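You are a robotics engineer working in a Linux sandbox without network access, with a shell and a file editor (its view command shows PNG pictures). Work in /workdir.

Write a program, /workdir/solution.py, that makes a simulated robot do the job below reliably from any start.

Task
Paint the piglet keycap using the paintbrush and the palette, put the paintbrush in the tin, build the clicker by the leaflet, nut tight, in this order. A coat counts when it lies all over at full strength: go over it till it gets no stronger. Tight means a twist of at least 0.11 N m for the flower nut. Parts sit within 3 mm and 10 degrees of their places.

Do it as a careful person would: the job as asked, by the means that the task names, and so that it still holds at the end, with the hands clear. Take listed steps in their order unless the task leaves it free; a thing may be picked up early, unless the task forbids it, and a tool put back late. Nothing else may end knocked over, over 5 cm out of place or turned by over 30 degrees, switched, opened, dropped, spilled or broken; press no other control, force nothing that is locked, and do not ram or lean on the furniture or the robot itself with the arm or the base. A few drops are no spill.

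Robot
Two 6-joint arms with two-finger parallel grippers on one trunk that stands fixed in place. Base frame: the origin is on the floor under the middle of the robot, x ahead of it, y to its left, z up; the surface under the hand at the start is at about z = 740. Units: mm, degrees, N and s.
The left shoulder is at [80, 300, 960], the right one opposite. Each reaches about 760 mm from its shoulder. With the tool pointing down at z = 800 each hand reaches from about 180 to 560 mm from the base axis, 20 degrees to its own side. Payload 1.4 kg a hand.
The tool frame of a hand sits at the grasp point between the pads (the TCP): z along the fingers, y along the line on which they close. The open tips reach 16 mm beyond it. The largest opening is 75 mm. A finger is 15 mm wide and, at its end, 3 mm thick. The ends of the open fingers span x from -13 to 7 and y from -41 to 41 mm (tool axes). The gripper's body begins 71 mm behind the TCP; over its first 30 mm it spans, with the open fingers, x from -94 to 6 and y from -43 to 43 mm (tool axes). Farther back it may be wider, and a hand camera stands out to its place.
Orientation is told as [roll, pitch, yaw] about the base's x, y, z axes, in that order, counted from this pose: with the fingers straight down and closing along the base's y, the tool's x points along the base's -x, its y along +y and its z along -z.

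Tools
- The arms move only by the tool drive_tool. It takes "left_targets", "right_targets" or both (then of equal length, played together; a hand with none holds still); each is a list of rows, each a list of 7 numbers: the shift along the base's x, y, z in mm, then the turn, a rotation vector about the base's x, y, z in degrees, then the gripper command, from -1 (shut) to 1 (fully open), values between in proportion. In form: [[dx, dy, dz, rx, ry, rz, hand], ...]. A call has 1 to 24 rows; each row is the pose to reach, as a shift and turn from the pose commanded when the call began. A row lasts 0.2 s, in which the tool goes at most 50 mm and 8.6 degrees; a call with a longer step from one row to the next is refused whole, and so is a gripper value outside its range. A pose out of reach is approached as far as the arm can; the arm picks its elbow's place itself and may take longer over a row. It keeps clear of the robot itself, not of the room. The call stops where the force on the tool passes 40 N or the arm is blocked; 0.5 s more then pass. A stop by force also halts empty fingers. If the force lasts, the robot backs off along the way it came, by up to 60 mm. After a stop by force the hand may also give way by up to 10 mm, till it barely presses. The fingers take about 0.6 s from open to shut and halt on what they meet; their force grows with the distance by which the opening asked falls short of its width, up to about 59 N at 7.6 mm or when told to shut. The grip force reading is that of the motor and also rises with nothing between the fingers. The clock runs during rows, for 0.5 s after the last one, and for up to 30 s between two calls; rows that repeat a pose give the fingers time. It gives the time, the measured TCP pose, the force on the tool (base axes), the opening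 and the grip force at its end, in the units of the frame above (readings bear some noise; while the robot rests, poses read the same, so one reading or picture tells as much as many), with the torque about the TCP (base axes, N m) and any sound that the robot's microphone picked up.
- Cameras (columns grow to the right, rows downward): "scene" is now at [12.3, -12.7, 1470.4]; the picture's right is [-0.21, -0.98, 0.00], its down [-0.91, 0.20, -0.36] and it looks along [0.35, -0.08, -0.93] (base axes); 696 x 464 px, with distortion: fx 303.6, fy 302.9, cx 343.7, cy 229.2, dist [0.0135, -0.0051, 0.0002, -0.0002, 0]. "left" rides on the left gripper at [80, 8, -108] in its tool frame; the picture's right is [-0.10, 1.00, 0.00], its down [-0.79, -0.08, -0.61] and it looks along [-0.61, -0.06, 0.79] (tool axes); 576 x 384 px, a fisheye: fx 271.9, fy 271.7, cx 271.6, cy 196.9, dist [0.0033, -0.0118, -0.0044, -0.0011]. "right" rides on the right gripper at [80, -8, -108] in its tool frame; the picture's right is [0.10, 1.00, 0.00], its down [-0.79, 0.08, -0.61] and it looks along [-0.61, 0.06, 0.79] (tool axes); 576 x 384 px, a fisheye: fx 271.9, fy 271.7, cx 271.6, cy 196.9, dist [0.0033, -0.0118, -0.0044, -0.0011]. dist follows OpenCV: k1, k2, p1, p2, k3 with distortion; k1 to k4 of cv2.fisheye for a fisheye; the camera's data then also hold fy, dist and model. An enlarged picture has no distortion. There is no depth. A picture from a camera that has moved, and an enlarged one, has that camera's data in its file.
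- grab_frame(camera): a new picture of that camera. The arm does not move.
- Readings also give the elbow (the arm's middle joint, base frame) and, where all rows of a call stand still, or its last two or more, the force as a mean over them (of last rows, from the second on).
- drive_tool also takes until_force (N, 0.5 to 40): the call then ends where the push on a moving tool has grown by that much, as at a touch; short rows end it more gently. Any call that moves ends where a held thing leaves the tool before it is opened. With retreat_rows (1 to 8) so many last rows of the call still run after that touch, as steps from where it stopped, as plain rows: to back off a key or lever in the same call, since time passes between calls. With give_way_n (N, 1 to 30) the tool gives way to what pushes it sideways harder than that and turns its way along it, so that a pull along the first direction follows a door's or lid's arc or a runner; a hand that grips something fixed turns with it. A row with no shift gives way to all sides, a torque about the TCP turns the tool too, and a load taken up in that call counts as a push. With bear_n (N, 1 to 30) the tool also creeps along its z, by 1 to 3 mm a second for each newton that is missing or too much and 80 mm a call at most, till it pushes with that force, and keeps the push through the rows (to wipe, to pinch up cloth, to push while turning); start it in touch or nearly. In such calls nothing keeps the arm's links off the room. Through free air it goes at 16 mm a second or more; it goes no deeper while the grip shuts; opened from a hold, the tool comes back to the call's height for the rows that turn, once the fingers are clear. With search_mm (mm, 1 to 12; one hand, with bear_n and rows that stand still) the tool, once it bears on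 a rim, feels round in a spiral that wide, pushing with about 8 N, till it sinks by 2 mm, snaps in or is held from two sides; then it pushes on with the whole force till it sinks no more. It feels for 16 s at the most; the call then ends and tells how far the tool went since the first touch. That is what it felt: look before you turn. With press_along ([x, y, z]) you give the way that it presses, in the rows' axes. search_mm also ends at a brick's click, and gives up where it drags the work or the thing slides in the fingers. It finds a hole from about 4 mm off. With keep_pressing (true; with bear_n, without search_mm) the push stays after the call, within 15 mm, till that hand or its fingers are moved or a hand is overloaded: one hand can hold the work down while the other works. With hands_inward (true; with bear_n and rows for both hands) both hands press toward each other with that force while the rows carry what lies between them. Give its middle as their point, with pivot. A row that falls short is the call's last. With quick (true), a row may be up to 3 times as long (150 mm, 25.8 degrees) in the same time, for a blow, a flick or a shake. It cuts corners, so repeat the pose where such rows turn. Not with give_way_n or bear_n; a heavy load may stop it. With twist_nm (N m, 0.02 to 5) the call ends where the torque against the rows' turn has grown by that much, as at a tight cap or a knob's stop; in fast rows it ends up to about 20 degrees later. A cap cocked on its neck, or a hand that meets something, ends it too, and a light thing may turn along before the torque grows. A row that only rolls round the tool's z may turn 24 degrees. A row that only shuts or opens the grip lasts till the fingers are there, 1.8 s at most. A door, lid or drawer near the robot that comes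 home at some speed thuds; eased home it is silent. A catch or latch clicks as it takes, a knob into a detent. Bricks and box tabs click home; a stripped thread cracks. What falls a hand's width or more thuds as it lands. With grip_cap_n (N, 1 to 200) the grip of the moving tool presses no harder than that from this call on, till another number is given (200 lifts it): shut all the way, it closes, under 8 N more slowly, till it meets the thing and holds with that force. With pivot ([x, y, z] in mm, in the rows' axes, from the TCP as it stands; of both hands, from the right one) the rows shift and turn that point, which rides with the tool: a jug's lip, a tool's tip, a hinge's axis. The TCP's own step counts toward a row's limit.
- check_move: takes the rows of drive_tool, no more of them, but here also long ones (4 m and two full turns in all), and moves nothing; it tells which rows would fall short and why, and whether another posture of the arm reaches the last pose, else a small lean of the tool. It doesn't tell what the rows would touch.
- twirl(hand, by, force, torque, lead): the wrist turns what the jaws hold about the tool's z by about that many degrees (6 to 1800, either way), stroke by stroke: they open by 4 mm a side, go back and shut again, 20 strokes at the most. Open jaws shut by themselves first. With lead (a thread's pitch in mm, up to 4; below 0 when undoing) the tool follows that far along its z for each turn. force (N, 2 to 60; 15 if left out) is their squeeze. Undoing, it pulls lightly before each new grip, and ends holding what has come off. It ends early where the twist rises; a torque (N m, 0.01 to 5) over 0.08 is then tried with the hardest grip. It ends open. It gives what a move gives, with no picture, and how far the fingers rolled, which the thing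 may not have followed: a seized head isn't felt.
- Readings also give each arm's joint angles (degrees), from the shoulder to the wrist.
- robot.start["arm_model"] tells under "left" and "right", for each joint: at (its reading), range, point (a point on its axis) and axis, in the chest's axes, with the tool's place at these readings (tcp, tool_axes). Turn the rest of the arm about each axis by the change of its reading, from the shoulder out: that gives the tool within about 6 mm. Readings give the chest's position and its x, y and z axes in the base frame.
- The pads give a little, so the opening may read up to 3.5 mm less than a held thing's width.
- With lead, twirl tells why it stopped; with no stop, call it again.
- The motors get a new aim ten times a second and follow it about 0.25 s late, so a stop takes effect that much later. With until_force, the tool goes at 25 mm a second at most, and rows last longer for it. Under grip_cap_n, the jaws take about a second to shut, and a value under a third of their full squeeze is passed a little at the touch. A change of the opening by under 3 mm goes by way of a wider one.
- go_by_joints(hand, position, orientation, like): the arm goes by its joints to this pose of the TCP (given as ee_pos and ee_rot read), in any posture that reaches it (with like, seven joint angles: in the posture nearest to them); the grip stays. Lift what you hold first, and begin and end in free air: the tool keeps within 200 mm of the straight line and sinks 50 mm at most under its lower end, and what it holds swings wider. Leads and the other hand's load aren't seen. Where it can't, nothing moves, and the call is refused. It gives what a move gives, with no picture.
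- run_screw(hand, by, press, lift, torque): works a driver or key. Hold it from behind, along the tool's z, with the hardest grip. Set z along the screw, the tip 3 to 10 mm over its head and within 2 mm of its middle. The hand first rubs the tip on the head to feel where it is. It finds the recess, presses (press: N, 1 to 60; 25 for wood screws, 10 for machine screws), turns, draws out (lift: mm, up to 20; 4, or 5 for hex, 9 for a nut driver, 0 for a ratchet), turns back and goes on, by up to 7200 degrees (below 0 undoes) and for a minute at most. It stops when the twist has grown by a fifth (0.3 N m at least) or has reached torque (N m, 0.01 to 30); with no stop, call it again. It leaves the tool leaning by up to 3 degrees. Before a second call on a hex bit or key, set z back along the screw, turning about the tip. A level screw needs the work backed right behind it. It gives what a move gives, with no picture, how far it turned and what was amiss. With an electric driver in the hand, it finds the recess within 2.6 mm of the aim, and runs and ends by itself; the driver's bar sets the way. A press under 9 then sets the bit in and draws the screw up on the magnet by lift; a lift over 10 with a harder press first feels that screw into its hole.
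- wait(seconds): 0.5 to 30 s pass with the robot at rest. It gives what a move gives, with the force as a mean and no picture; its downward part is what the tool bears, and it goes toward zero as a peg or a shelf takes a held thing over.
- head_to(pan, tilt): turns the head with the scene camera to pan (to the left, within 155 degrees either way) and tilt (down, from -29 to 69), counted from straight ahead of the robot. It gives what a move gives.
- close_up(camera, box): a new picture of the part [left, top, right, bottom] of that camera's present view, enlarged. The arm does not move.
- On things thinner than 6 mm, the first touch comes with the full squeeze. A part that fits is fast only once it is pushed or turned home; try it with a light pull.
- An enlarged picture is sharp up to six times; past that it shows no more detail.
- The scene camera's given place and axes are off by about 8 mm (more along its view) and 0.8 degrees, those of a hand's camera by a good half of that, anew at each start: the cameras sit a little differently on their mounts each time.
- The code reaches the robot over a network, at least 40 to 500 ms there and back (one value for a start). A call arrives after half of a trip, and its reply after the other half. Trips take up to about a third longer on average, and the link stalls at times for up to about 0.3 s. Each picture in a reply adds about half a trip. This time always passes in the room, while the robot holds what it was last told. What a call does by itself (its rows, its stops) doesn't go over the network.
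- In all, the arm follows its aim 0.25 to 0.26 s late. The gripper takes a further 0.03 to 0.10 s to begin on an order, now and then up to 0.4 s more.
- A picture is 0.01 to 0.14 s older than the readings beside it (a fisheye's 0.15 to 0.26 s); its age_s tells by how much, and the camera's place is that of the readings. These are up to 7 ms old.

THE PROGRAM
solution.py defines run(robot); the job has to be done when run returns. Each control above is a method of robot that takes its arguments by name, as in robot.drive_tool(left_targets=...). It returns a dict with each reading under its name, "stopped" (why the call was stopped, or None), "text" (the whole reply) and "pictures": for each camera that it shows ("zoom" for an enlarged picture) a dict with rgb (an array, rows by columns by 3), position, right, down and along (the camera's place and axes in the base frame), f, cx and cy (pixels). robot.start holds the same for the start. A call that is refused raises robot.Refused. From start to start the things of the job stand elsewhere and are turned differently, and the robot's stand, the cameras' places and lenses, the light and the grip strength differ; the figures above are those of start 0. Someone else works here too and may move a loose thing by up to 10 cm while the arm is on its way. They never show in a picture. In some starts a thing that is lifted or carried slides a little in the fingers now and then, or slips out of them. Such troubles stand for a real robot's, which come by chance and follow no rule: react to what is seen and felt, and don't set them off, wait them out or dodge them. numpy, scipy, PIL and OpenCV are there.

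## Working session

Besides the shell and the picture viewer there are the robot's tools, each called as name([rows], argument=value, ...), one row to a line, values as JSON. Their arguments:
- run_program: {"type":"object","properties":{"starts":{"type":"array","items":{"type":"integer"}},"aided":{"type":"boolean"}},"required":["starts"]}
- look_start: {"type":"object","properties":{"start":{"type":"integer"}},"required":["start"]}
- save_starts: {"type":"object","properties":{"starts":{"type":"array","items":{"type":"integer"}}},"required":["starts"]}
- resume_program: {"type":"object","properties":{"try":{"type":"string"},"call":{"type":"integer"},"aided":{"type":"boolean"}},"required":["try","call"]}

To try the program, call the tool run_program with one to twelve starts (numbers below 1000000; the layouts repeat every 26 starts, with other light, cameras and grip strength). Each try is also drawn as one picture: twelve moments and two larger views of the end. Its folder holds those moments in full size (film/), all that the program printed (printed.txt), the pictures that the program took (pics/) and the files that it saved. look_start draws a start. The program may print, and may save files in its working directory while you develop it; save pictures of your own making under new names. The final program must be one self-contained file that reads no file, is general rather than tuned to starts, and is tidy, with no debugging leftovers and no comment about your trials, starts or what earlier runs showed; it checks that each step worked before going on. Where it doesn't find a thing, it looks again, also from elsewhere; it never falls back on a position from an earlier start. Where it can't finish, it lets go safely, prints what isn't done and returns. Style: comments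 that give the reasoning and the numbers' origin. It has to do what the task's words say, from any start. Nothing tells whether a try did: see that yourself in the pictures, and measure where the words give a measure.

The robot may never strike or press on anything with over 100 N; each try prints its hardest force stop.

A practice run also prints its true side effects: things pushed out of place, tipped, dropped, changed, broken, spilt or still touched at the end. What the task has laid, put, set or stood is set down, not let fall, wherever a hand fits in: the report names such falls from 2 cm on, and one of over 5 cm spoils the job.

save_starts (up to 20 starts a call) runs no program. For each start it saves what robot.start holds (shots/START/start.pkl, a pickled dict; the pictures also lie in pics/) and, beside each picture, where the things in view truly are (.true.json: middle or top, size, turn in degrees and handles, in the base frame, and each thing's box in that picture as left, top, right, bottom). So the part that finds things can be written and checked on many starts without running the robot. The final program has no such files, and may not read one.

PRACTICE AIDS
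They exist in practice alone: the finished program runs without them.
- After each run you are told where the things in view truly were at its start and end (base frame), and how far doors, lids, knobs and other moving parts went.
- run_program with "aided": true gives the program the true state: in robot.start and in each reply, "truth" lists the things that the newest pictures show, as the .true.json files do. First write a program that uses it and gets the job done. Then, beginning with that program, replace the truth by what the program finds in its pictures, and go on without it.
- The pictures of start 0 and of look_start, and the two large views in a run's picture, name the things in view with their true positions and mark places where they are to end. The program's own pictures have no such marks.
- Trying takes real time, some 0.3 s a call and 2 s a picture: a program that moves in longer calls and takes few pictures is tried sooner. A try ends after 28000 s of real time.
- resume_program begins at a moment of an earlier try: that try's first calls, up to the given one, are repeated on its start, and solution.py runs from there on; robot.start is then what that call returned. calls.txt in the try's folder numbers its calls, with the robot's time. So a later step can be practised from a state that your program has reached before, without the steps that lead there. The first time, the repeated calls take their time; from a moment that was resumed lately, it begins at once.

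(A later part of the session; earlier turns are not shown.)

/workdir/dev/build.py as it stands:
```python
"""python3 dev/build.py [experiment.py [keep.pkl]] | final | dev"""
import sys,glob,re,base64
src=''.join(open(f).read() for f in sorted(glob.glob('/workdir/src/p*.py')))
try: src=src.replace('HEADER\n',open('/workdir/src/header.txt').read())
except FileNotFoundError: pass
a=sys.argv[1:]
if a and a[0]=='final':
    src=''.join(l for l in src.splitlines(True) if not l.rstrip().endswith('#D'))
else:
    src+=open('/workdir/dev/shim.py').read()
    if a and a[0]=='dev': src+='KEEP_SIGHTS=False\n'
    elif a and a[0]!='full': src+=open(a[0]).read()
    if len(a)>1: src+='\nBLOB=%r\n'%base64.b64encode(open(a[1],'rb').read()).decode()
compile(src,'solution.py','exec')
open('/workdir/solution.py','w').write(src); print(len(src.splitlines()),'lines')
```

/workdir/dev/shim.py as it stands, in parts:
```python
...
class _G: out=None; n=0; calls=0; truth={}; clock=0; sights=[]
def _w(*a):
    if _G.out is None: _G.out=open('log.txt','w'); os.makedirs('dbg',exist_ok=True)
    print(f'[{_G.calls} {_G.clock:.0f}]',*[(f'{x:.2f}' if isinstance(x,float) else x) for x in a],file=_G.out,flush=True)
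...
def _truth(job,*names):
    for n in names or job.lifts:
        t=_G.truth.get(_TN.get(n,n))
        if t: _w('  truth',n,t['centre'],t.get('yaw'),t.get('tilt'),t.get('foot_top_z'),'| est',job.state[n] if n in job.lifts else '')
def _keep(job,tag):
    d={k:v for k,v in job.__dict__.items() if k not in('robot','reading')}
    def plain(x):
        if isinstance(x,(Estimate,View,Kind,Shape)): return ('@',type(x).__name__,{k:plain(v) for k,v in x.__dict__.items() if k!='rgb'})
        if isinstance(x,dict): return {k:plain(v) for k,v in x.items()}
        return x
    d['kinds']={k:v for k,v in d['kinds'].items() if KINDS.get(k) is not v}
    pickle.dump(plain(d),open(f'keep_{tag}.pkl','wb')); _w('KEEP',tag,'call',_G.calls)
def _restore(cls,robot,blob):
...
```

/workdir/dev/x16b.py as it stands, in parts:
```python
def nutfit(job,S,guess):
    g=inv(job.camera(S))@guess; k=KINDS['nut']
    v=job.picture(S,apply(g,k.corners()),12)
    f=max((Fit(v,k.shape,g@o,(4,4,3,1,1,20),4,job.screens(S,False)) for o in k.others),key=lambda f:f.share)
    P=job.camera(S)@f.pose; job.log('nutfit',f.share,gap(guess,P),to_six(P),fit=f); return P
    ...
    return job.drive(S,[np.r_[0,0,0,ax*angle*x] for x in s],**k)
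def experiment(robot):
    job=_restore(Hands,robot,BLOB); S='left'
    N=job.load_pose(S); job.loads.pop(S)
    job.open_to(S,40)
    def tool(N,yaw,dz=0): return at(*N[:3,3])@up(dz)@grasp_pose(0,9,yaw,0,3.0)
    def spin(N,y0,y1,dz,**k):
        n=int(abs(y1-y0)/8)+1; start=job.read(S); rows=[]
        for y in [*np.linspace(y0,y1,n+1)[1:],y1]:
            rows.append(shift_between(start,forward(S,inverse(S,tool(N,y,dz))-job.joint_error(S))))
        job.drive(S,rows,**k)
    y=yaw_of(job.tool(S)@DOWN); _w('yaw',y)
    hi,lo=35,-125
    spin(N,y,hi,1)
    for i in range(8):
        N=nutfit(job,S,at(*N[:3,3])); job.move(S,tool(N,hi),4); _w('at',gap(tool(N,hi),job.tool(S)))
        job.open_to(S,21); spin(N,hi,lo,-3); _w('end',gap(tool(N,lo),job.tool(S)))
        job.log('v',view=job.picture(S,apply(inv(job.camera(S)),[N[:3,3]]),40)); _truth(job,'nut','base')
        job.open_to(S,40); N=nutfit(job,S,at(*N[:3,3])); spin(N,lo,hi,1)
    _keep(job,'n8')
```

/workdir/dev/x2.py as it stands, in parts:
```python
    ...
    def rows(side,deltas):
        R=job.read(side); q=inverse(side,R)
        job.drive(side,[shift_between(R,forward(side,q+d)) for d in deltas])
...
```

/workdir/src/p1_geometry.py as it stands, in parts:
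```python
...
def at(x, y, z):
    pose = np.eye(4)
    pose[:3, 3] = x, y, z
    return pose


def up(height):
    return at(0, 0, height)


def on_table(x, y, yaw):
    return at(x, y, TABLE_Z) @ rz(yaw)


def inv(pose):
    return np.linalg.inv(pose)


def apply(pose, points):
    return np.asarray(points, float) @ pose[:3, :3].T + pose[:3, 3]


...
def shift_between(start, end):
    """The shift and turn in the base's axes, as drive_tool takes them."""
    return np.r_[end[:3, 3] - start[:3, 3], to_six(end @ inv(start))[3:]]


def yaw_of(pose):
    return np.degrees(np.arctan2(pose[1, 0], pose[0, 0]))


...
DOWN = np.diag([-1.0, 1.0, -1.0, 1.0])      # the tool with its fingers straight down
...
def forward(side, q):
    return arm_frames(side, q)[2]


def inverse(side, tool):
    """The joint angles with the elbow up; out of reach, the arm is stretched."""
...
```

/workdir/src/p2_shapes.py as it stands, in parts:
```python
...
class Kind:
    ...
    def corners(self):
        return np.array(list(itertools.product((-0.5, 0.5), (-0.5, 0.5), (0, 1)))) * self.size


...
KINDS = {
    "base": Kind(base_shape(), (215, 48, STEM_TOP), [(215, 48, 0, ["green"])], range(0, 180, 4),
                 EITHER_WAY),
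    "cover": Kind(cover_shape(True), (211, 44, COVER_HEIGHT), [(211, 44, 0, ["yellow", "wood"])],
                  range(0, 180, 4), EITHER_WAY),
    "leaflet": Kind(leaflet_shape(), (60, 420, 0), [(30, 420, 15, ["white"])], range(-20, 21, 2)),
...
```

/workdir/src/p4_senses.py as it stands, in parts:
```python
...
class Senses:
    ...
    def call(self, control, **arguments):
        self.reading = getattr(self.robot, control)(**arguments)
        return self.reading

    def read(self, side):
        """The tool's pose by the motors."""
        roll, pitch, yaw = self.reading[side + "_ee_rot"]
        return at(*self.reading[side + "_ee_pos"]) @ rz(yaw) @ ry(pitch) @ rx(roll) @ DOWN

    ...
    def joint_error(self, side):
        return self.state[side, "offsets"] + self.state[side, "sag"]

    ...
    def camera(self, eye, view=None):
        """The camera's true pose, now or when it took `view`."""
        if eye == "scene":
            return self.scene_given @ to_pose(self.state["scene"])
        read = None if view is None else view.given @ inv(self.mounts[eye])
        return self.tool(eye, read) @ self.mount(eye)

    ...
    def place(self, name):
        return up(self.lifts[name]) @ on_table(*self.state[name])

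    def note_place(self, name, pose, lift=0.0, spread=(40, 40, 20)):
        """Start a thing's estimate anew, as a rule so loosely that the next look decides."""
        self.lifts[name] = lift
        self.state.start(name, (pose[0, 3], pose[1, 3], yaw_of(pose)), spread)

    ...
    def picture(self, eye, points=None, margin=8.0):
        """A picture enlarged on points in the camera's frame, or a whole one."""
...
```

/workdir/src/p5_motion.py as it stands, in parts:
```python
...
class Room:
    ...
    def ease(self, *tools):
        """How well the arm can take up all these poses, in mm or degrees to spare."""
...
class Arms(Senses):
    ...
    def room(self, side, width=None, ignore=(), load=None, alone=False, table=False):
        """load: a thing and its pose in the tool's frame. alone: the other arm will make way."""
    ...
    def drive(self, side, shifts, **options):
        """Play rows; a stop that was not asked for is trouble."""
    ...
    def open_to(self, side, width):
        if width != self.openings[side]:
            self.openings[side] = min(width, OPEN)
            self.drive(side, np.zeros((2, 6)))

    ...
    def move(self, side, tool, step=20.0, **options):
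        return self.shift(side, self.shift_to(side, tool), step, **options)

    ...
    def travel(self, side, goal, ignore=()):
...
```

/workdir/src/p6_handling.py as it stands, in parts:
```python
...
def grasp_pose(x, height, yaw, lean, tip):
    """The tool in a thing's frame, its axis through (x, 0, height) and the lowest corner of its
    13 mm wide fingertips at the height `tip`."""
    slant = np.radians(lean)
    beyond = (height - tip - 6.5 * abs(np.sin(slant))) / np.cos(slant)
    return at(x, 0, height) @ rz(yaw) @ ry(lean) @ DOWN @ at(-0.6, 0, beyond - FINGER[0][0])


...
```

```bash
cd /workdir; cat runs/032*/log.txt | cut -c1-200 | grep -v "l 2 \[" | tail -100
```

```text
[1 156] yaw -22.05
[2 158]    > drive l 9 [3.2, -0.8, 4.4, 0.4, -0.5, 57.0, 0.1]  => [321.7, 20.4, 788.9] [0.8, 0.3, 37.4] F [-4.5, 4.0, 0.2] T [-0.01, -0.09, -0.05] w 40.00 0.10 
[3 158] nutfit 0.73 [-0.78  0.93 -0.69 -0.29  0.57 -2.33] [319.39  19.22 772.06  -0.29   0.57  -2.33] #1
[4 160]    > drive l 3 [1.7, 1.2, 2.5, -0.2, -0.3, 0.3, 0.1]  => [324.5, 21.5, 791.2] [0.4, 0.2, 37.7] F [0.8, -2.1, -1.2] T [0.04, -0.03, 0.05] w 40.00 0.10 
[4 160] at [-0.84 -0.78  0.16  0.06 -0.04 -0.05]
[6 166]    > drive l 22 [-3.9, 1.4, -3.1, -1.1, 0.7, -160.1, -0.4]  => [322.0, 25.4, 791.8] [-1.0, 0.7, -121.3] F [-2.1, -0.5, 0.0] T [-0.05, -0.29, 0.11] w 25.60 43.60 
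[6 166] end [ 2.89 -0.03 -0.54  0.51  0.62 -1.06]
[7 166] v #2
[7 166]   truth nut [323.0, 23.0, 780.0] 54.00 1 [773.0, 787.0] | est 
[7 166]   truth base [408.0, 26.0, 759.0] -178.00 1 [740.0, 779.0] | est [ 404.86   21.76 -177.94]
[9 168] nutfit 0.93 [ 1.44  2.57  0.81 -0.56  0.69 54.04] [320.83  21.79 772.87  -0.56   0.69  54.04] #3
[10 173]    > drive l 22 [3.0, 0.5, 1.9, 1.5, -1.4, 159.4, 0.1]  => [323.6, 23.6, 790.6] [1.1, -0.1, 36.9] F [1.1, -0.4, -0.2] T [-0.01, 0.03, -0.06] w 39.70 0.10 
[11 173] nutfit 0.70 [ -0.55  -1.15  -1.01  -0.45   0.31 -18.12] [320.27  20.63 771.86  -0.45   0.31 -18.12] #4
[12 174]    > drive l 3 [0.6, -0.5, 0.6, -0.7, -0.1, 0.8, 0.1]  => [324.8, 24.4, 790.7] [0.3, 0.1, 37.6] F [1.7, -1.2, 0.3] T [0.06, 0.01, -0.04] w 39.70 0.00 
[12 174] at [-1.25  0.75  0.46  0.16 -0.14  0.05]
[14 181]    > drive l 22 [-3.1, 0.3, -2.8, -1.0, 0.6, -160.0, -0.4]  => [321.2, 25.6, 790.7] [-1.5, 0.7, -121.1] F [-0.5, 0.0, 0.3] T [-0.12, -0.31, 0.06] w 24.10 27.50 
[14 181] end [ 0.94 -0.71  0.39  1.01  0.59 -1.26]
[15 181] v #5
[15 181]   truth nut [323.0, 24.0, 779.0] -102.00 0 [772.0, 786.0] | est 
[15 181]   truth base [408.0, 27.0, 759.0] -178.00 0 [740.0, 778.0] | est [ 404.86   21.76 -177.94]
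[17 182] nutfit 0.91 [  0.15   2.01   0.63  -0.86   0.06 -30.44] [320.43  22.65 772.49  -0.86   0.06 -30.44] #6
[18 188]    > drive l 22 [2.5, 0.1, 3.7, 1.2, -1.6, 159.2, 0.1]  => [324.5, 22.8, 792.3] [0.7, -0.1, 37.0] F [5.9, -4.7, -1.4] T [0.06, 0.02, -0.06] w 40.20 0.00 
[19 188] nutfit 0.74 [ 0.43 -1.03 -0.67 -0.5   0.5  41.62] [320.86  21.62 771.83  -0.5    0.5   41.62] #7
[20 189]    > drive l 3 [0.3, 1.3, -1.2, -0.4, 0.1, 0.7, 0.1]  => [324.6, 24.6, 791.2] [0.8, 0.1, 37.6] F [0.8, -1.7, 0.1] T [-0.01, 0.01, -0.03] w 40.20 0.00 
[20 189] at [-0.16  0.55 -0.07 -0.34 -0.13  0.05]
[22 196]    > drive l 22 [-2.9, 0.8, -3.3, -1.6, 0.8, -160.0, -0.4]  => [321.1, 27.8, 791.0] [-1.1, 0.5, -121.5] F [0.3, -1.0, 1.4] T [-0.08, -0.09, 0.06] w 25.70 42.10 
[22 196] end [ 1.56 -1.96  0.03  0.6   0.42 -0.85]
[23 196] v #8
[23 196]   truth nut [323.0, 27.0, 779.0] 99.00 0 [772.0, 786.0] | est 
[23 196]   truth base [408.0, 28.0, 759.0] -179.00 0 [740.0, 778.0] | est [ 404.86   21.76 -177.94]
[25 197] nutfit 0.92 [-0.18  3.74  0.24 -0.45  0.49 26.03] [320.68  25.36 772.06  -0.45   0.49  26.03] #9
[26 202]    > drive l 22 [3.2, 0.3, 1.4, 1.3, -1.7, 159.2, 0.1]  => [323.7, 26.3, 789.3] [0.7, -0.3, 36.7] F [1.0, -1.4, -0.3] T [0.05, 0.03, 0.03] w 39.60 0.00 
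[27 202] nutfit 0.80 [-0.47 -0.69 -0.7  -0.06  0.72 26.17] [320.2   24.67 771.36  -0.06   0.72  26.17] #10
[28 204]    > drive l 3 [0.4, 0.8, 1.4, -0.5, 0.3, 1.0, 0.1]  => [325.2, 26.8, 789.8] [0.7, 0.0, 37.5] F [0.6, -0.9, -0.1] T [0.03, -0.02, 0.01] w 39.60 0.00 
[28 204] at [-0.72 -0.87  0.86 -0.25 -0.23  0.15]
[30 210]    > drive l 22 [-3.9, 1.1, -2.3, -1.4, 1.0, -160.0, -0.4]  => [321.3, 31.2, 789.4] [-1.7, 0.6, -121.1] F [-1.6, 0.1, 2.0] T [0.01, -0.35, 0.1] w 24.30 26.70 
[30 210] end [ 2.37 -1.43  1.2   1.21  0.49 -1.26]
[31 210] v #11
[31 210]   truth nut [323.0, 30.0, 778.0] -56.00 1 [771.0, 786.0] | est 
[31 210]   truth base [408.0, 30.0, 759.0] 180.00 1 [740.0, 778.0] | est [ 404.86   21.76 -177.94]
[33 212] nutfit 0.91 [-0.    3.77  0.38 -0.38  0.33 15.08] [320.2   28.44 771.74  -0.38   0.33  15.08] #12
[34 218]    > drive l 22 [3.6, 0.0, 2.3, 1.6, -2.5, 158.7, 0.1]  => [324.4, 27.7, 790.4] [1.7, -0.5, 36.2] F [0.8, -2.1, -0.9] T [0.04, -0.01, 0.0] w 40.30 0.00 
[35 218] nutfit 0.75 [ 0.4  -0.69 -1.16 -0.16  0.31 15.32] [320.61  27.75 770.58  -0.16   0.31  15.32] #13
[36 219]    > drive l 3 [0.1, 2.5, -0.5, -1.4, -0.2, 1.4, 0.1]  => [325.2, 31.2, 789.9] [0.3, 0.2, 37.8] F [0.9, -1.6, -0.6] T [0.03, 0.0, -0.05] w 40.30 0.10 
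[36 219] at [-1.18  0.43 -0.01  0.16 -0.05 -0.15]
[38 225]    > drive l 22 [-3.3, 0.7, -3.4, -0.8, 0.6, -160.3, -0.4]  => [322.0, 33.8, 790.1] [-1.2, 0.9, -121.4] F [-0.4, -2.7, 1.4] T [-0.06, -0.39, 0.03] w 25.80 44.00 
[38 225] end [ 2.15 -0.89 -0.31  0.72  0.82 -0.96]
[39 225] v #14
[39 225]   truth nut [323.0, 32.0, 778.0] 144.00 1 [771.0, 786.0] | est 
[39 225]   truth base [408.0, 31.0, 759.0] 179.00 1 [740.0, 779.0] | est [ 404.86   21.76 -177.94]
[41 227] nutfit 0.88 [ 0.79  3.4   0.64 -0.86  0.02 -0.25] [321.4   31.16 771.22  -0.86   0.02  -0.25] #15
[42 232]    > drive l 22 [2.9, 2.2, 2.3, 1.2, -1.3, 159.0, 0.1]  => [324.0, 33.5, 788.9] [0.6, 0.1, 36.6] F [3.7, -3.2, -0.9] T [0.08, 0.04, -0.05] w 39.50 0.20 
[43 232] nutfit 0.80 [-0.2  -0.8  -1.08 -0.03  0.22  0.47] [321.2   30.35 770.14  -0.03   0.22   0.47] #16
[44 234]    > drive l 3 [1.0, -0.7, 0.6, -0.2, 0.0, 1.1, 0.1]  => [324.7, 33.4, 789.0] [0.7, 0.3, 37.6] F [-0.6, 0.6, -0.7] T [-0.04, -0.03, 0.0] w 39.50 0.10 
[44 234] at [-0.09  0.72  0.45 -0.24  0.06  0.05]
[46 240]    > drive l 22 [-3.0, 0.9, -2.6, -1.3, 0.9, -160.1, -0.4]  => [321.8, 35.5, 788.7] [-1.5, 0.6, -121.3] F [-0.7, -1.7, 1.0] T [-0.18, -0.29, 0.06] w 24.30 26.80 
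[46 240] end [ 0.99 -1.01  0.66  1.01  0.51 -1.06]
[47 240] v #17
[47 240]   truth nut [324.0, 34.0, 777.0] -11.00 0 [770.0, 784.0] | est 
[47 240]   truth base [409.0, 32.0, 759.0] 178.00 0 [740.0, 778.0] | est [ 404.86   21.76 -177.94]
[49 242] nutfit 0.88 [  0.15   2.49   0.14  -0.88   0.1  -11.78] [321.35  32.85 770.28  -0.88   0.1  -11.78] #18
[50 247]    > drive l 22 [2.6, 0.1, 3.3, 1.5, -1.6, 159.1, 0.1]  => [325.0, 34.1, 790.5] [1.0, 0.0, 36.7] F [1.6, -1.5, -0.8] T [0.02, 0.01, 0.0] w 40.30 0.20 
[51 247] nutfit 0.72 [-0.01 -0.99 -0.78 -0.47  0.26 60.26] [321.33  31.85 769.5   -0.47   0.26  60.26] #19
[52 248]    > drive l 3 [0.2, 0.2, -1.7, -0.6, -0.1, 1.0, 0.1]  => [325.4, 33.5, 789.5] [0.6, 0.0, 37.6] F [0.8, 0.2, -0.2] T [0.01, 0.0, -0.06] w 40.30 0.10 
[52 248] at [ 0.26 -0.76 -0.69 -0.15 -0.24  0.05]
[54 255]    > drive l 22 [-3.1, 1.9, -3.8, -1.3, 0.9, -160.0, -0.4]  => [322.1, 37.1, 789.0] [-1.0, 0.6, -121.2] F [0.6, -1.0, 2.1] T [-0.11, -0.13, 0.04] w 25.60 42.90 
[54 255] end [ 1.18 -0.93 -0.31  0.51  0.53 -1.15]
[55 255] v #20
[55 255]   truth nut [324.0, 36.0, 777.0] -170.00 0 [770.0, 784.0] | est 
[55 255]   truth base [409.0, 33.0, 759.0] 178.00 0 [740.0, 778.0] | est [ 404.86   21.76 -177.94]
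[57 256] nutfit 0.86 [ 0.39  2.54  0.44 -0.59  0.57 45.18] [321.72  34.4  769.94  -0.59   0.57  45.18] #21
[58 261]    > drive l 22 [2.9, 0.0, 1.4, 1.3, -1.6, 159.2, 0.1]  => [324.8, 35.8, 786.1] [1.1, -0.1, 36.8] F [0.1, -0.2, -0.4] T [0.02, 0.0, -0.04] w 39.50 0.00 
[59 261] nutfit 0.80 [-0.35 -0.31 -0.55 -0.11  0.08 45.19] [321.38  34.09 769.38  -0.11   0.08  45.19] #22
[60 263]    > drive l 3 [0.4, 0.7, 2.6, -0.7, -0.1, 0.9, 0.1]  => [326.0, 35.8, 788.4] [0.4, 0.0, 37.4] F [1.0, -0.6, -0.8] T [0.06, 0.01, 0.0] w 39.50 0.00 
[60 263] at [-0.26 -1.04  0.29  0.05 -0.25  0.25]
[62 269]    > drive l 22 [-3.6, 1.3, -2.9, -0.7, 0.7, -159.9, -0.4]  => [322.1, 40.4, 788.1] [-1.4, 0.8, -121.2] F [-2.6, 2.5, 1.3] T [-0.11, -0.37, 0.1] w 24.10 27.50 
[62 269] end [ 2.05 -1.55  0.49  0.92  0.71 -1.16]
[63 269] v #23
[63 269]   truth nut [324.0, 39.0, 776.0] 33.00 0 [769.0, 784.0] | est 
[63 269]   truth base [409.0, 34.0, 759.0] 176.00 0 [740.0, 778.0] | est [ 404.86   21.76 -177.94]
[65 271] nutfit 0.89 [ 0.46  3.54  0.13 -0.54  0.47 32.65] [321.83  37.63 769.51  -0.54   0.47  32.65] #24
[66 276]    > drive l 22 [2.9, 1.2, 2.6, 1.6, -1.5, 159.3, 0.1]  => [324.3, 37.8, 788.1] [1.4, 0.2, 36.8] F [2.8, -2.1, -2.3] T [-0.01, 0.01, -0.04] w 40.00 0.10 
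[66 276] KEEP n8 call 66
[66 276] END real 99.23
```

```bash
cd /workdir; python3 - <<'E'
s=open('dev/x16b.py').read()
lib=s[:s.index('def experiment')]
lib+='''def ntool(N,yaw,dz=0): return at(*N[:3,3])@up(dz)@grasp_pose(0,9,yaw,0,3.0)
def spin(job,S,N,y0,y1,dz,step=8,**k):
    n=int(abs(y1-y0)/step)+1; start=job.read(S); rows=[]
    for y in [*np.linspace(y0,y1,n+1)[1:],y1]:
        rows.append(shift_between(start,forward(S,inverse(S,ntool(N,y,dz))-job.joint_error(S))))
    return job.drive(S,rows,**k)
'''
open('dev/xlib.py','a').write(lib)
E
cat > dev/x17b.py <<'E'
def experiment(robot):
    job=_restore(Hands,robot,BLOB); S='left'
    N=at(321.5,37,769.5); hi,lo=35,-125; home=np.array([321.5,35])
    for i in range(7):
        N=nutfit(job,S,at(*N[:3,3])); job.move(S,ntool(N,hi),4); _keep(job,f's{i}')
        job.open_to(S,19); st=spin(job,S,at(*(home-(0,2)),N[2,3]),hi,lo,-3,twist_nm=0.1)
        job.log('v',view=job.picture(S,apply(inv(job.camera(S)),[N[:3,3]]),40)); _truth(job,'nut','base')
        job.open_to(S,40); N=nutfit(job,S,at(*N[:3,3])); spin(job,S,N,yaw_of(job.tool(S)@DOWN),hi,1)
        if abs((_G.truth['clicker base']['yaw']-176+180)%360-180)>12: break
E
cat dev/xlib.py dev/x17b.py > dev/x17.py; python3 dev/build.py dev/x17.py runs/032_start25/keep_n8.pkl
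```

```text
1468 lines
```

resume_program(try="032_start25", call=182, aided=true)

```text
start 25: the program ran to its end; ended at 379 s after 56 calls; force stops 0; side effects: none; picture: runs/033_start25/film.png
truly, at the start (base frame, mm): paintbrush middle [385.0, -336.0, 762.0], turned 28.0 degrees; piglet keycap middle [383.0, 106.0, 747.0], turned -23.0 degrees; palette middle [410.0, -93.0, 745.0], turned -26.0 degrees; tin top [267.0, -255.0, 744.0], turned -94.0 degrees; clicker base middle [306.0, 28.0, 759.0], turned -169.0 degrees; clicker cover middle [473.0, 226.0, 744.0], turned -80.0 degrees; flower nut middle [343.0, 368.0, 747.0], turned -42.0 degrees; hen keycap middle [350.0, 240.0, 747.0], turned 10.0 degrees; cow keycap middle [361.0, 183.0, 747.0], turned -88.0 degrees; panda keycap middle [299.0, 140.0, 747.0], turned 128.0 degrees; brush rest middle [387.0, -340.0, 752.0], turned -62.0 degrees; tin middle [267.0, -255.0, 749.0], turned -94.0 degrees; first switch stem middle [383.0, 42.0, 774.0], slid to -0.0 (shut 0.0, open 3.0); second switch stem middle [345.0, 35.0, 774.0], slid to -0.0 (shut 0.0, open 3.0); third switch stem middle [308.0, 28.0, 774.0], slid to -0.0 (shut 0.0, open 3.0); fourth switch stem middle [271.0, 21.0, 774.0], slid to -0.0 (shut 0.0, open 3.0)
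truly, at the end (base frame, mm): paintbrush middle [385.0, -336.0, 762.0], turned 28.0 degrees; piglet keycap middle [383.0, 106.0, 747.0], turned -23.0 degrees; palette middle [410.0, -93.0, 745.0], turned -26.0 degrees; tin top [267.0, -255.0, 744.0], turned -94.0 degrees; clicker base middle [407.0, 33.0, 759.0], turned 174.0 degrees; clicker cover middle [407.0, 33.0, 762.0], turned 174.0 degrees; flower nut middle [322.0, 42.0, 774.0], turned -174.0 degrees; hen keycap middle [350.0, 240.0, 747.0], turned 10.0 degrees; cow keycap middle [361.0, 183.0, 747.0], turned -88.0 degrees; panda keycap middle [299.0, 140.0, 747.0], turned 128.0 degrees; fourth switch stem middle [371.0, 37.0, 774.0], slid to -0.0 (shut 0.0, open 3.0); brush rest middle [387.0, -340.0, 752.0], turned -62.0 degrees; tin middle [267.0, -255.0, 749.0], turned -94.0 degrees; leaflet middle [635.0, -25.0, 873.0], turned -90.0 degrees
truly, parts that move: first switch stem slides from 0 (shut) to 3 (open) mm: -0 at the start, -0 to -0 on the way, -0 at the end; second switch stem slides from 0 (shut) to 3 (open) mm: -0 at the start, -0 to -0 on the way, -0 at the end; third switch stem slides from 0 (shut) to 3 (open) mm: -0 at the start, -0 to -0 on the way, -0 at the end; fourth switch stem slides from 0 (shut) to 3 (open) mm: -0 at the start, -0 to -0 on the way, -0 at the end
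```

```bash
cd /workdir; cat runs/033*/log.txt | cut -c1-290 | grep -E "twist|truth|text|KEEP" | tail -100
```

```text
[2 278] KEEP s0 call 2
[4 286]    > drive l 22 [-3.0, -2.8, -3.0, -0.7, 0.3, -160.3, -0.5] {'twist_nm': 0.1} => [322.8, 37.9, 788.6] [-0.7, 0.4, -121.4] F [-0.1, -1.8, 0.6] T [-0.1, -0.18, 0.06] w 25.70 55.60 
[4 286]    text: left joints allow a turn about the tool's z of: [40.0, -200.0]
[5 286]   truth nut [324.0, 36.0, 776.0] -126.00 0 [769.0, 783.0] | est 
[5 286]   truth base [409.0, 32.0, 759.0] 177.00 0 [740.0, 778.0] | est [ 404.86   21.76 -177.94]
[10 294] KEEP s1 call 10
[12 301]    > drive l 22 [-2.9, 0.2, -3.5, -1.3, 0.7, -159.9, -0.5] {'twist_nm': 0.1} => [322.7, 38.3, 788.0] [-1.0, 0.7, -121.6] F [-3.3, 3.0, 2.0] T [-0.16, -0.3, -0.03] w 24.20 44.00 
[12 301]    text: left joints allow a turn about the tool's z of: [40.0, -200.0]
[13 301]   truth nut [325.0, 37.0, 776.0] 77.00 0 [769.0, 783.0] | est 
[13 301]   truth base [409.0, 33.0, 759.0] 177.00 0 [740.0, 778.0] | est [ 404.86   21.76 -177.94]
[18 309] KEEP s2 call 18
[20 318]    > drive l 22 [-3.3, 0.2, -2.9, -0.9, 0.7, -160.1, -0.5] {'twist_nm': 0.1} => [324.2, 39.1, 787.4] [-1.1, 0.9, -121.1] F [-1.1, -0.2, 0.1] T [-0.08, -0.4, 0.04] w 25.70 55.20 
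[20 318]    text: left joints allow a turn about the tool's z of: [40.0, -200.0]
[21 318]   truth nut [325.0, 37.0, 776.0] -82.00 1 [769.0, 783.0] | est 
[21 318]   truth base [410.0, 32.0, 759.0] 176.00 1 [740.0, 779.0] | est [ 404.86   21.76 -177.94]
[26 326] KEEP s3 call 26
[28 334]    > drive l 22 [-4.8, -1.2, -4.1, -1.0, 0.6, -160.4, -0.5] {'twist_nm': 0.1} => [322.7, 37.2, 787.0] [-0.9, 0.5, -121.4] F [0.8, -1.0, 3.1] T [-0.17, -0.27, 0.03] w 24.20 43.40 
[28 334]    text: left joints allow a turn about the tool's z of: [40.0, -200.0]
[29 334]   truth nut [325.0, 36.0, 775.0] 123.00 0 [768.0, 782.0] | est 
[29 334]   truth base [409.0, 31.0, 759.0] 176.00 0 [740.0, 778.0] | est [ 404.86   21.76 -177.94]
[34 342] KEEP s4 call 34
[36 350]    > drive l 22 [-3.5, 0.2, -2.5, -1.2, 0.8, -160.0, -0.5] {'twist_nm': 0.1} => [322.8, 37.4, 787.4] [-1.0, 0.8, -121.2] F [2.3, -4.6, -0.1] T [-0.06, -0.49, 0.0] w 25.60 54.90 
[36 350]    text: left joints allow a turn about the tool's z of: [40.0, -200.0]
[37 350]   truth nut [325.0, 37.0, 776.0] -36.00 1 [769.0, 783.0] | est 
[37 350]   truth base [410.0, 31.0, 760.0] 176.00 1 [740.0, 780.0] | est [ 404.86   21.76 -177.94]
[42 358] KEEP s5 call 42
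[44 366]    > drive l 22 [-3.8, -0.6, -3.5, -1.3, 0.7, -160.4, -0.5] {'twist_nm': 0.1} => [321.3, 44.1, 786.9] [-1.3, 1.8, -101.1] F [-1.0, 1.7, -0.5] T [0.06, -0.06, -0.01] w 24.10 43.50 stopped in row 19 (left hand): the torque grew by the amount asked; the commanded pose is now the meas
[44 366]    text: left joints allow a turn about the tool's z of: [60.0, -180.0] | stopped in row 19 (left hand): the torque grew by the amount asked; the commanded pose is now the measured one
[45 366]   truth nut [323.0, 44.0, 774.0] -172.00 0 [767.0, 781.0] | est 
[45 366]   truth base [408.0, 32.0, 759.0] 172.00 0 [740.0, 778.0] | est [ 404.86   21.76 -177.94]
[50 374] KEEP s6 call 50
[52 376]    > drive l 22 [-1.6, -5.2, -2.1, -1.5, 0.7, -160.5, -0.5] {'twist_nm': 0.1} => [322.6, 40.6, 783.8] [0.9, 0.6, 32.0] F [1.9, -1.2, 0.0] T [-0.06, -0.08, -0.07] w 24.20 47.80 stopped in row 3 (left hand): the torque grew by the amount asked; the commanded pose is now the measured
[52 376]    text: left joints allow a turn about the tool's z of: [200.0, -40.0] | stopped in row 3 (left hand): the torque grew by the amount asked; the commanded pose is now the measured one
[53 376]   truth nut [322.0, 42.0, 774.0] -174.00 0 [767.0, 781.0] | est 
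[53 376]   truth base [407.0, 33.0, 759.0] 174.00 0 [740.0, 778.0] | est [ 404.86   21.76 -177.94]
```

```bash
cd /workdir
cat > dev/x18b.py <<'E'
def experiment(robot):
    job=_restore(Hands,robot,BLOB); S='left'
    def st():
        T=_G.truth; job.picture('left',apply(inv(job.camera(S)),[job.tool(S)[:3,3]]),40)
        tz=[job.call('wait',seconds=0.5)['left_ft_torque'][2] for i in range(3)]
        _w('STATE nut-base',(T['flower nut']['yaw']-T['clicker base']['yaw'])%360,'base',T['clicker base']['yaw'],T['clicker base']['centre'],T['clicker base']['tilt'],T['flower nut']['foot_top_z'],'Tz',np.mean(tz))
    job.open_to(S,0); st()
    job.drive(S,np.zeros((8,6)),bear_n=12); st()
    for t in (0.1,0.15,0.25,0.4,0.6,1.0):
        job.drive(S,[np.r_[0,0,0,0,0,-1.5*k] for k in range(1,21)],twist_nm=t,bear_n=12); st()
E
cat dev/xlib.py dev/x18b.py > dev/x18.py; python3 dev/build.py dev/x18.py runs/033_start25/keep_s6.pkl
```

```text
1469 lines
```

resume_program(try="033_start25", call=232, aided=true)

```text
start 25: the program ran to its end; ended at 437 s after 40 calls; force stops 0; side effects: ck cover is still touched; ck nut is still touched; picture: runs/034_start25/film.png
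truly, at the start (base frame, mm): paintbrush middle [385.0, -336.0, 762.0], turned 28.0 degrees; piglet keycap middle [383.0, 106.0, 747.0], turned -23.0 degrees; palette middle [410.0, -93.0, 745.0], turned -26.0 degrees; tin top [267.0, -255.0, 744.0], turned -94.0 degrees; clicker base middle [306.0, 28.0, 759.0], turned -169.0 degrees; clicker cover middle [473.0, 226.0, 744.0], turned -80.0 degrees; flower nut middle [343.0, 368.0, 747.0], turned -42.0 degrees; hen keycap middle [350.0, 240.0, 747.0], turned 10.0 degrees; cow keycap middle [361.0, 183.0, 747.0], turned -88.0 degrees; panda keycap middle [299.0, 140.0, 747.0], turned 128.0 degrees; brush rest middle [387.0, -340.0, 752.0], turned -62.0 degrees; tin middle [267.0, -255.0, 749.0], turned -94.0 degrees; first switch stem middle [383.0, 42.0, 774.0], slid to -0.0 (shut 0.0, open 3.0); second switch stem middle [345.0, 35.0, 774.0], slid to -0.0 (shut 0.0, open 3.0); third switch stem middle [308.0, 28.0, 774.0], slid to -0.0 (shut 0.0, open 3.0); fourth switch stem middle [271.0, 21.0, 774.0], slid to -0.0 (shut 0.0, open 3.0)
truly, at the end (base frame, mm): paintbrush middle [385.0, -336.0, 762.0], turned 28.0 degrees; piglet keycap middle [383.0, 106.0, 747.0], turned -23.0 degrees; palette middle [405.0, -97.0, 745.0], turned -31.0 degrees; tin top [267.0, -255.0, 744.0], turned -94.0 degrees; clicker base middle [392.0, -12.0, 759.0], turned 145.0 degrees; clicker cover middle [393.0, -12.0, 763.0], turned 145.0 degrees; flower nut middle [322.0, 37.0, 774.0], turned 44.0 degrees; cow keycap middle [361.0, 183.0, 747.0], turned -88.0 degrees; panda keycap middle [299.0, 140.0, 747.0], turned 128.0 degrees; fourth switch stem middle [363.0, 9.0, 774.0], slid to -0.0 (shut 0.0, open 3.0); third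 switch stem middle [394.0, -13.0, 774.0], slid to -0.0 (shut 0.0, open 3.0); second switch stem middle [425.0, -34.0, 774.0], slid to -0.0 (shut 0.0, open 3.0); first switch stem middle [457.0, -56.0, 774.0], slid to -0.0 (shut 0.0, open 3.0); brush rest middle [387.0, -340.0, 752.0], turned -62.0 degrees; tin middle [267.0, -255.0, 749.0], turned -94.0 degrees; leaflet middle [635.0, -25.0, 873.0], turned -90.0 degrees
truly, parts that move: first switch stem slides from 0 (shut) to 3 (open) mm: -0 at the start, -0 to -0 on the way, -0 at the end; second switch stem slides from 0 (shut) to 3 (open) mm: -0 at the start, -0 to -0 on the way, -0 at the end; third switch stem slides from 0 (shut) to 3 (open) mm: -0 at the start, -0 to -0 on the way, -0 at the end; fourth switch stem slides from 0 (shut) to 3 (open) mm: -0 at the start, -0 to -0 on the way, -0 at the end
```

```bash
cd /workdir; cat runs/034*/log.txt | cut -c1-330 | tail -100
```

```text
[1 375]    > drive l 2 [0.0, 0.0, 0.0, 0.0, 0.0, 0.0, -1.0]  => [324.0, 41.9, 783.7] [0.6, 0.4, 38.4] F [-1.0, -1.0, 0.5] T [-0.03, -0.05, -0.02] w 24.30 56.70 
[5 379] STATE nut-base 17.00 base 173.00 [407.0, 31.0, 759.0] 0 [767.0, 781.0] Tz -0.04
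[6 381]    > drive l 8 [0.0, 0.0, 0.0, 0.0, 0.0, 0.0, -1.0] {'bear_n': 12} => [323.9, 41.4, 782.5] [0.5, 0.6, 38.3] F [-0.9, 1.1, 11.2] T [0.09, -0.05, 0.0] w 24.30 55.70 
[6 381]    text: left joints allow a turn about the tool's z of: [200.0, -40.0]
[10 385] STATE nut-base 17.00 base 173.00 [407.0, 31.0, 759.0] 0 [767.0, 781.0] Tz -0.00
[11 386]    > drive l 20 [0.0, 0.0, 0.0, 0.0, 0.0, -30.0, -1.0] {'twist_nm': 0.1, 'bear_n': 12} => [323.0, 40.6, 783.7] [0.4, 1.5, 36.2] F [0.7, -0.5, 0.3] T [-0.05, 0.0, -0.01] w 24.40 55.70 stopped in row 3 (left hand): the torque grew by the amount asked; the commanded pose is now the measured one
[11 386]    text: left joints allow a turn about the tool's z of: [200.0, -40.0] | stopped in row 3 (left hand): the torque grew by the amount asked; the commanded pose is now the measured one
[15 390] STATE nut-base 17.00 base 173.00 [407.0, 31.0, 759.0] 0 [767.0, 781.0] Tz -0.02
[16 397]    > drive l 20 [0.0, 0.0, 0.0, 0.0, 0.0, -30.0, -1.0] {'twist_nm': 0.15, 'bear_n': 12} => [320.8, 39.9, 782.3] [-0.2, 2.4, 7.2] F [-1.1, 1.1, 15.4] T [0.36, -0.09, 0.09] w 24.40 56.20 
[16 397]    text: left joints allow a turn about the tool's z of: [170.0, -70.0]
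[20 401] STATE nut-base 354.00 base 168.00 [404.0, 24.0, 759.0] 0 [767.0, 781.0] Tz 0.10
[21 408]    > drive l 20 [0.0, 0.0, 0.0, 0.0, 0.0, -30.0, -1.0] {'twist_nm': 0.25, 'bear_n': 12} => [319.5, 39.9, 782.1] [-0.4, 2.2, -22.1] F [-3.7, 3.2, 13.4] T [0.14, -0.29, 0.2] w 24.40 56.20 
[21 408]    text: left joints allow a turn about the tool's z of: [140.0, -100.0]
[25 412] STATE nut-base 326.00 base 167.00 [403.0, 22.0, 759.0] 0 [767.0, 781.0] Tz 0.17
[26 416]    > drive l 20 [0.0, 0.0, 0.0, 0.0, 0.0, -30.0, -1.0] {'twist_nm': 0.4, 'bear_n': 12} => [319.0, 40.5, 782.2] [-0.5, 1.9, -51.5] F [0.6, -2.0, 15.0] T [-0.01, -0.14, 0.29] w 24.40 56.30 
[26 416]    text: left joints allow a turn about the tool's z of: [110.0, -130.0]
[30 420] STATE nut-base 297.00 base 166.00 [403.0, 21.0, 759.0] 0 [767.0, 781.0] Tz 0.20
[31 425]    > drive l 20 [0.0, 0.0, 0.0, 0.0, 0.0, -30.0, -1.0] {'twist_nm': 0.6, 'bear_n': 12} => [319.5, 40.7, 782.0] [-0.3, 1.5, -80.7] F [-2.1, 0.3, 15.2] T [-0.29, -0.21, 0.26] w 24.40 56.20 
[31 425]    text: left joints allow a turn about the tool's z of: [80.0, -160.0]
[35 428] STATE nut-base 271.00 base 163.00 [403.0, 16.0, 759.0] 0 [767.0, 781.0] Tz 0.24
[36 433]    > drive l 20 [0.0, 0.0, 0.0, 0.0, 0.0, -30.0, -1.0] {'twist_nm': 1.0, 'bear_n': 12} => [321.0, 38.7, 782.0] [0.2, 1.0, -111.5] F [-3.1, 0.7, 14.0] T [0.04, 0.42, 0.28] w 23.80 56.30 
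[36 433]    text: left joints allow a turn about the tool's z of: [50.0, -190.0]
[40 436] STATE nut-base 259.00 base 145.00 [392.0, -12.0, 759.0] 0 [767.0, 781.0] Tz 0.23
[40 436] END real 76.25
```

```bash
cd /workdir; cat > dev/x19b.py <<'E'
def experiment(robot):
    job=_restore(Hands,robot,BLOB); S='left'; R='right'
    def st():
        T=_G.truth; job.picture('left',apply(inv(job.camera(S)),[job.tool(S)[:3,3]]),40)
        tz=[job.call('wait',seconds=0.5)['left_ft_torque'][2] for i in range(3)]
        _w('STATE nut-base',(T['flower nut']['yaw']-T['clicker base']['yaw'])%360,'base',T['clicker base']['yaw'],T['clicker base']['centre'],T['clicker base']['tilt'],T['flower nut']['foot_top_z'],'Tz',np.mean(tz),'z',job.tool(S)[2,3],'yaw',yaw_of(job.tool(S)@DOWN))
    job.note_place('base',on_table(406.5,29,175.5),0,(1,1,1)); B=job.place('base')
    job.open_to(R,0); room=job.room(R,None,('base',))
    c=[(room.ease(B@grasp_pose(-96,26,y,l,26),up(30)@B@grasp_pose(-96,26,y,l,26)),y,l) for y in range(0,360,15) for l in(-30,-15,0,15,30)]; c.sort(reverse=True); _w(c[:4])
    G=grasp_pose(-96,26,c[0][1],c[0][2],26)
    job.travel(R,up(30)@B@G,('base',)); job.move(R,up(8)@B@G); job.move(R,up(-12)@B@G,3)
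    job.log('scene',view=job.picture('scene',apply(inv(job.camera('scene'))@B,KINDS['base'].corners()),60))
    N=at(321.5,35,767); hi=35
    for k in range(3):
        N=nutfit(job,S,at(*N[:3,3])); N[2,3]=767
        for i in range(2): job.move(S,ntool(N,hi,4),4)
        job.open_to(S,0); st()
        for i in range(6):
            y=hi-25*i; spin(job,S,N,y,y-25,3,5); st()
        job.open_to(S,40); spin(job,S,N,hi-150,hi,4)
E
cat dev/xlib.py dev/x19b.py > dev/x19.py; python3 dev/build.py dev/x19.py runs/033_start25/keep_s5.pkl
```

```text
1479 lines
```

resume_program(try="033_start25", call=224, aided=true)

```text
start 25: the program ran to its end; ended at 493 s after 110 calls; force stops 0; side effects: ck cover is still touched; ck nut is still touched; picture: runs/035_start25/film.png
truly, at the start (base frame, mm): paintbrush middle [385.0, -336.0, 762.0], turned 28.0 degrees; piglet keycap middle [383.0, 106.0, 747.0], turned -23.0 degrees; palette middle [410.0, -93.0, 745.0], turned -26.0 degrees; tin top [267.0, -255.0, 744.0], turned -94.0 degrees; clicker base middle [306.0, 28.0, 759.0], turned -169.0 degrees; clicker cover middle [473.0, 226.0, 744.0], turned -80.0 degrees; flower nut middle [343.0, 368.0, 747.0], turned -42.0 degrees; hen keycap middle [350.0, 240.0, 747.0], turned 10.0 degrees; cow keycap middle [361.0, 183.0, 747.0], turned -88.0 degrees; panda keycap middle [299.0, 140.0, 747.0], turned 128.0 degrees; brush rest middle [387.0, -340.0, 752.0], turned -62.0 degrees; tin middle [267.0, -255.0, 749.0], turned -94.0 degrees; first switch stem middle [383.0, 42.0, 774.0], slid to -0.0 (shut 0.0, open 3.0); second switch stem middle [345.0, 35.0, 774.0], slid to -0.0 (shut 0.0, open 3.0); third switch stem middle [308.0, 28.0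, 774.0], slid to -0.0 (shut 0.0, open 3.0); fourth switch stem middle [271.0, 21.0, 774.0], slid to -0.0 (shut 0.0, open 3.0)
truly, at the end (base frame, mm): paintbrush middle [385.0, -336.0, 762.0], turned 28.0 degrees; piglet keycap middle [383.0, 106.0, 747.0], turned -23.0 degrees; palette middle [410.0, -93.0, 745.0], turned -26.0 degrees; tin top [267.0, -255.0, 744.0], turned -94.0 degrees; clicker base middle [405.0, 39.0, 759.0], turned 172.0 degrees; clicker cover middle [406.0, 39.0, 763.0], turned 173.0 degrees; flower nut middle [321.0, 50.0, 774.0], turned -8.0 degrees; hen keycap middle [350.0, 240.0, 747.0], turned 10.0 degrees; cow keycap middle [361.0, 183.0, 747.0], turned -88.0 degrees; panda keycap middle [299.0, 140.0, 747.0], turned 128.0 degrees; first switch stem middle [482.0, 28.0, 774.0], slid to -0.0 (shut 0.0, open 3.0); fourth switch stem middle [369.0, 44.0, 774.0], slid to -0.0 (shut 0.0, open 3.0); second switch stem middle [445.0, 33.0, 774.0], slid to -0.0 (shut 0.0, open 3.0); third switch stem middle [407.0, 39.0, 774.0], slid to -0.0 (shut 0.0, open 3.0); leaflet middle [635.0, -25.0, 873.0], turned -90.0 degrees; tin middle [267.0, -255.0, 749.0], turned -94.0 degrees
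truly, parts that move: first switch stem slides from 0 (shut) to 3 (open) mm: -0 at the start, -0 to -0 on the way, -0 at the end; second switch stem slides from 0 (shut) to 3 (open) mm: -0 at the start, -0 to -0 on the way, -0 at the end; third switch stem slides from 0 (shut) to 3 (open) mm: -0 at the start, -0 to -0 on the way, -0 at the end; fourth switch stem slides from 0 (shut) to 3 (open) mm: -0 at the start, -0 to -0 on the way, -0 at the end
ns)["stopped"]
              ~~~~~~~~~^^^^^^^^^^^^^^^^^^^^^^^^^^^^^^^^^^^^^^^^^^^^^^^^^^^^^^
  File "solution.py", line 751, in call
    self.reading = getattr(self.robot, control)(**arguments)
                   ~~~~~~~~~~~~~~~~~~~~~~~~~~~~^^^^^^^^^^^^^
  File "solution.py", line 1336, in f
    r=getattr(s._r,name)(**k); _G.calls+=1; s._note(r)
           ~~~~~~~~~~~~^^
Refused: row 1 steps farther than a row can; nothing moved
```

```bash
cd /workdir; cat runs/035*/log.txt | cut -c1-230 | grep -v "drive l" | tail -100
```

```text
[1 360]    > drive r 2 [0.0, 0.0, 0.0, 0.0, 0.0, 0.0, -1.0]  => [300.7, -531.5, 930.3] [2.4, -2.4, -46.3] F [0.3, 0.1, 0.1] T [0.02, 0.03, 0.01] w 0.00 43.10 
[1 360] [(np.float64(9.884296931431876), 285, -30), (np.float64(9.358761759843176), 270, -30), (np.float64(7.552383201339325), 105, 15), (np.float64(3.2380621273852057), 255, -30)]
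[1 360] route right 150 130 -5.12 
[2 366]    > drive r 22 [217.7, 517.7, -103.7, 13.3, -35.0, 135.8, -1.0]  => [518.7, -13.5, 831.4] [0.7, -31.3, 93.3] F [5.5, 3.1, 0.6] T [-0.08, 0.05, -0.03] w 0.00 42.70 
[3 367]    > drive r 2 [-11.9, 32.0, -5.7, 1.5, -1.4, 6.0, -1.0]  => [507.1, 18.9, 823.6] [-1.0, -32.5, 100.4] F [-1.4, -1.4, 0.2] T [-0.02, -0.01, -0.02] w 0.00 43.40 
[4 368]    > drive r 4 [-0.5, -0.7, -24.6, 0.2, 0.1, 0.3, -1.0]  => [505.8, 19.2, 800.6] [-1.0, -32.5, 100.9] F [-8.7, -4.7, -0.1] T [0.02, -0.06, -0.03] w 0.00 43.40 
[5 371]    > drive r 10 [0.9, -0.9, -21.5, 0.2, 0.1, -0.2, -1.0]  => [506.8, 18.2, 789.5] [-0.8, -33.3, 100.6] F [-0.4, -0.4, 4.5] T [-0.13, 0.03, -0.04] w 0.00 42.80 
[6 371] scene #1
[7 371] nutfit 0.80 [ 0.67 -0.53  0.1   0.22  0.06 35.64] [322.17  34.47 767.1    0.22   0.06  35.64] #2
[14 378] STATE nut-base 152.00 base 176.00 [410.0, 31.0, 759.0] 0 [767.0, 781.0] Tz 0.01 z 790.28 yaw 34.95
[19 384] STATE nut-base 129.00 base 175.00 [410.0, 32.0, 759.0] 0 [768.0, 782.0] Tz 0.05 z 791.36 yaw 10.55
[24 390] STATE nut-base 102.00 base 176.00 [410.0, 31.0, 759.0] 0 [767.0, 781.0] Tz 0.04 z 790.39 yaw -15.25
[29 395] STATE nut-base 77.00 base 176.00 [410.0, 31.0, 759.0] 0 [767.0, 781.0] Tz 0.05 z 790.40 yaw -39.75
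[34 401] STATE nut-base 52.00 base 176.00 [410.0, 31.0, 759.0] 0 [767.0, 781.0] Tz 0.07 z 790.24 yaw -64.75
[39 407] STATE nut-base 27.00 base 176.00 [410.0, 31.0, 759.0] 0 [767.0, 781.0] Tz 0.07 z 790.25 yaw -90.05
[44 412] STATE nut-base 2.00 base 176.00 [410.0, 31.0, 759.0] 0 [767.0, 781.0] Tz 0.13 z 790.20 yaw -115.05
[47 419] nutfit 0.70 [ 1.02  0.36 -0.62  0.47 -0.17 33.58] [323.19  34.83 766.38   0.47  -0.17  33.58] #3
[54 427] STATE nut-base 2.00 base 176.00 [410.0, 31.0, 759.0] 0 [767.0, 781.0] Tz -0.02 z 789.59 yaw 35.55
[59 432] STATE nut-base 339.00 base 175.00 [410.0, 32.0, 759.0] 0 [767.0, 782.0] Tz 0.10 z 789.98 yaw 11.05
[64 438] STATE nut-base 314.00 base 175.00 [410.0, 32.0, 759.0] 0 [767.0, 781.0] Tz 0.06 z 789.61 yaw -14.85
[69 444] STATE nut-base 296.00 base 175.00 [410.0, 32.0, 759.0] 0 [767.0, 781.0] Tz 0.13 z 789.61 yaw -39.95
[74 449] STATE nut-base 273.00 base 175.00 [410.0, 33.0, 759.0] 0 [767.0, 781.0] Tz 0.15 z 789.77 yaw -64.95
[79 455] STATE nut-base 251.00 base 173.00 [411.0, 36.0, 759.0] 0 [767.0, 781.0] Tz 0.15 z 789.34 yaw -90.05
[84 460] STATE nut-base 228.00 base 172.00 [411.0, 37.0, 759.0] 0 [767.0, 781.0] Tz 0.19 z 789.05 yaw -114.24
[87 466] nutfit 0.86 [-3.81  2.51 -0.66  0.32  0.09 41.66] [319.38  37.35 766.34   0.32   0.09  41.66] #4
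[94 476] STATE nut-base 228.00 base 175.00 [402.0, 35.0, 759.0] 0 [767.0, 781.0] Tz 0.01 z 788.66 yaw 34.94
[99 482] STATE nut-base 210.00 base 171.00 [405.0, 42.0, 760.0] 2 [768.0, 783.0] Tz 0.20 z 790.06 yaw 11.74
[104 488] STATE nut-base 195.00 base 173.00 [404.0, 38.0, 759.0] 1 [767.0, 781.0] Tz 0.19 z 788.82 yaw -14.97
[109 493] STATE nut-base 180.00 base 172.00 [405.0, 39.0, 759.0] 0 [766.0, 781.0] Tz 0.92 z 788.58 yaw -35.46
[109 493] Traceback (most recent call last):
  File "solution.py", line 1373, in run
    (globals().get('experiment') or _real_run)(r)
    ~~~~~~~~~~~~~~~~~~~~~~~~~~~~~~~~~~~~~~~~~~^^^
  File "solution.py", line 1476, in experiment
    y=hi-25*i; spin(job,S,N,y,y-25,3,5); st()
               ~~~~^^^^^^^^^^^^^^^^^^^^
  File "solution.py", line 1457, in spin
    return job.drive(S,rows,**k)
           ~~~~~~~~~^^^^^^^^^^^^
  File "solution.py", line 1034, in drive
    stopped = self.call("drive_tool", **{side + "_targets": rows}, **options)["stopped"]
              ~~~~~~~~~^^^^^^^^^^^^^^^^^^^^^^^^^^^^^^^^^^^^^^^^^^^^^^^^^^^^^^
  File "solution.py", line 751, in call
    self.reading = getattr(self.robot, control)(**arguments)
                   ~~~~~~~~~~~~~~~~~~~~~~~~~~~~^^^^^^^^^^^^^
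  File "solution.py", line 1336, in f
    r=getattr(s._r,name)(**k); _G.calls+=1; s._note(r)
           ~~~~~~~~~~~~^^
Refused: row 1 steps farther than a row can; nothing moved

[109 493] END real 151.02
```

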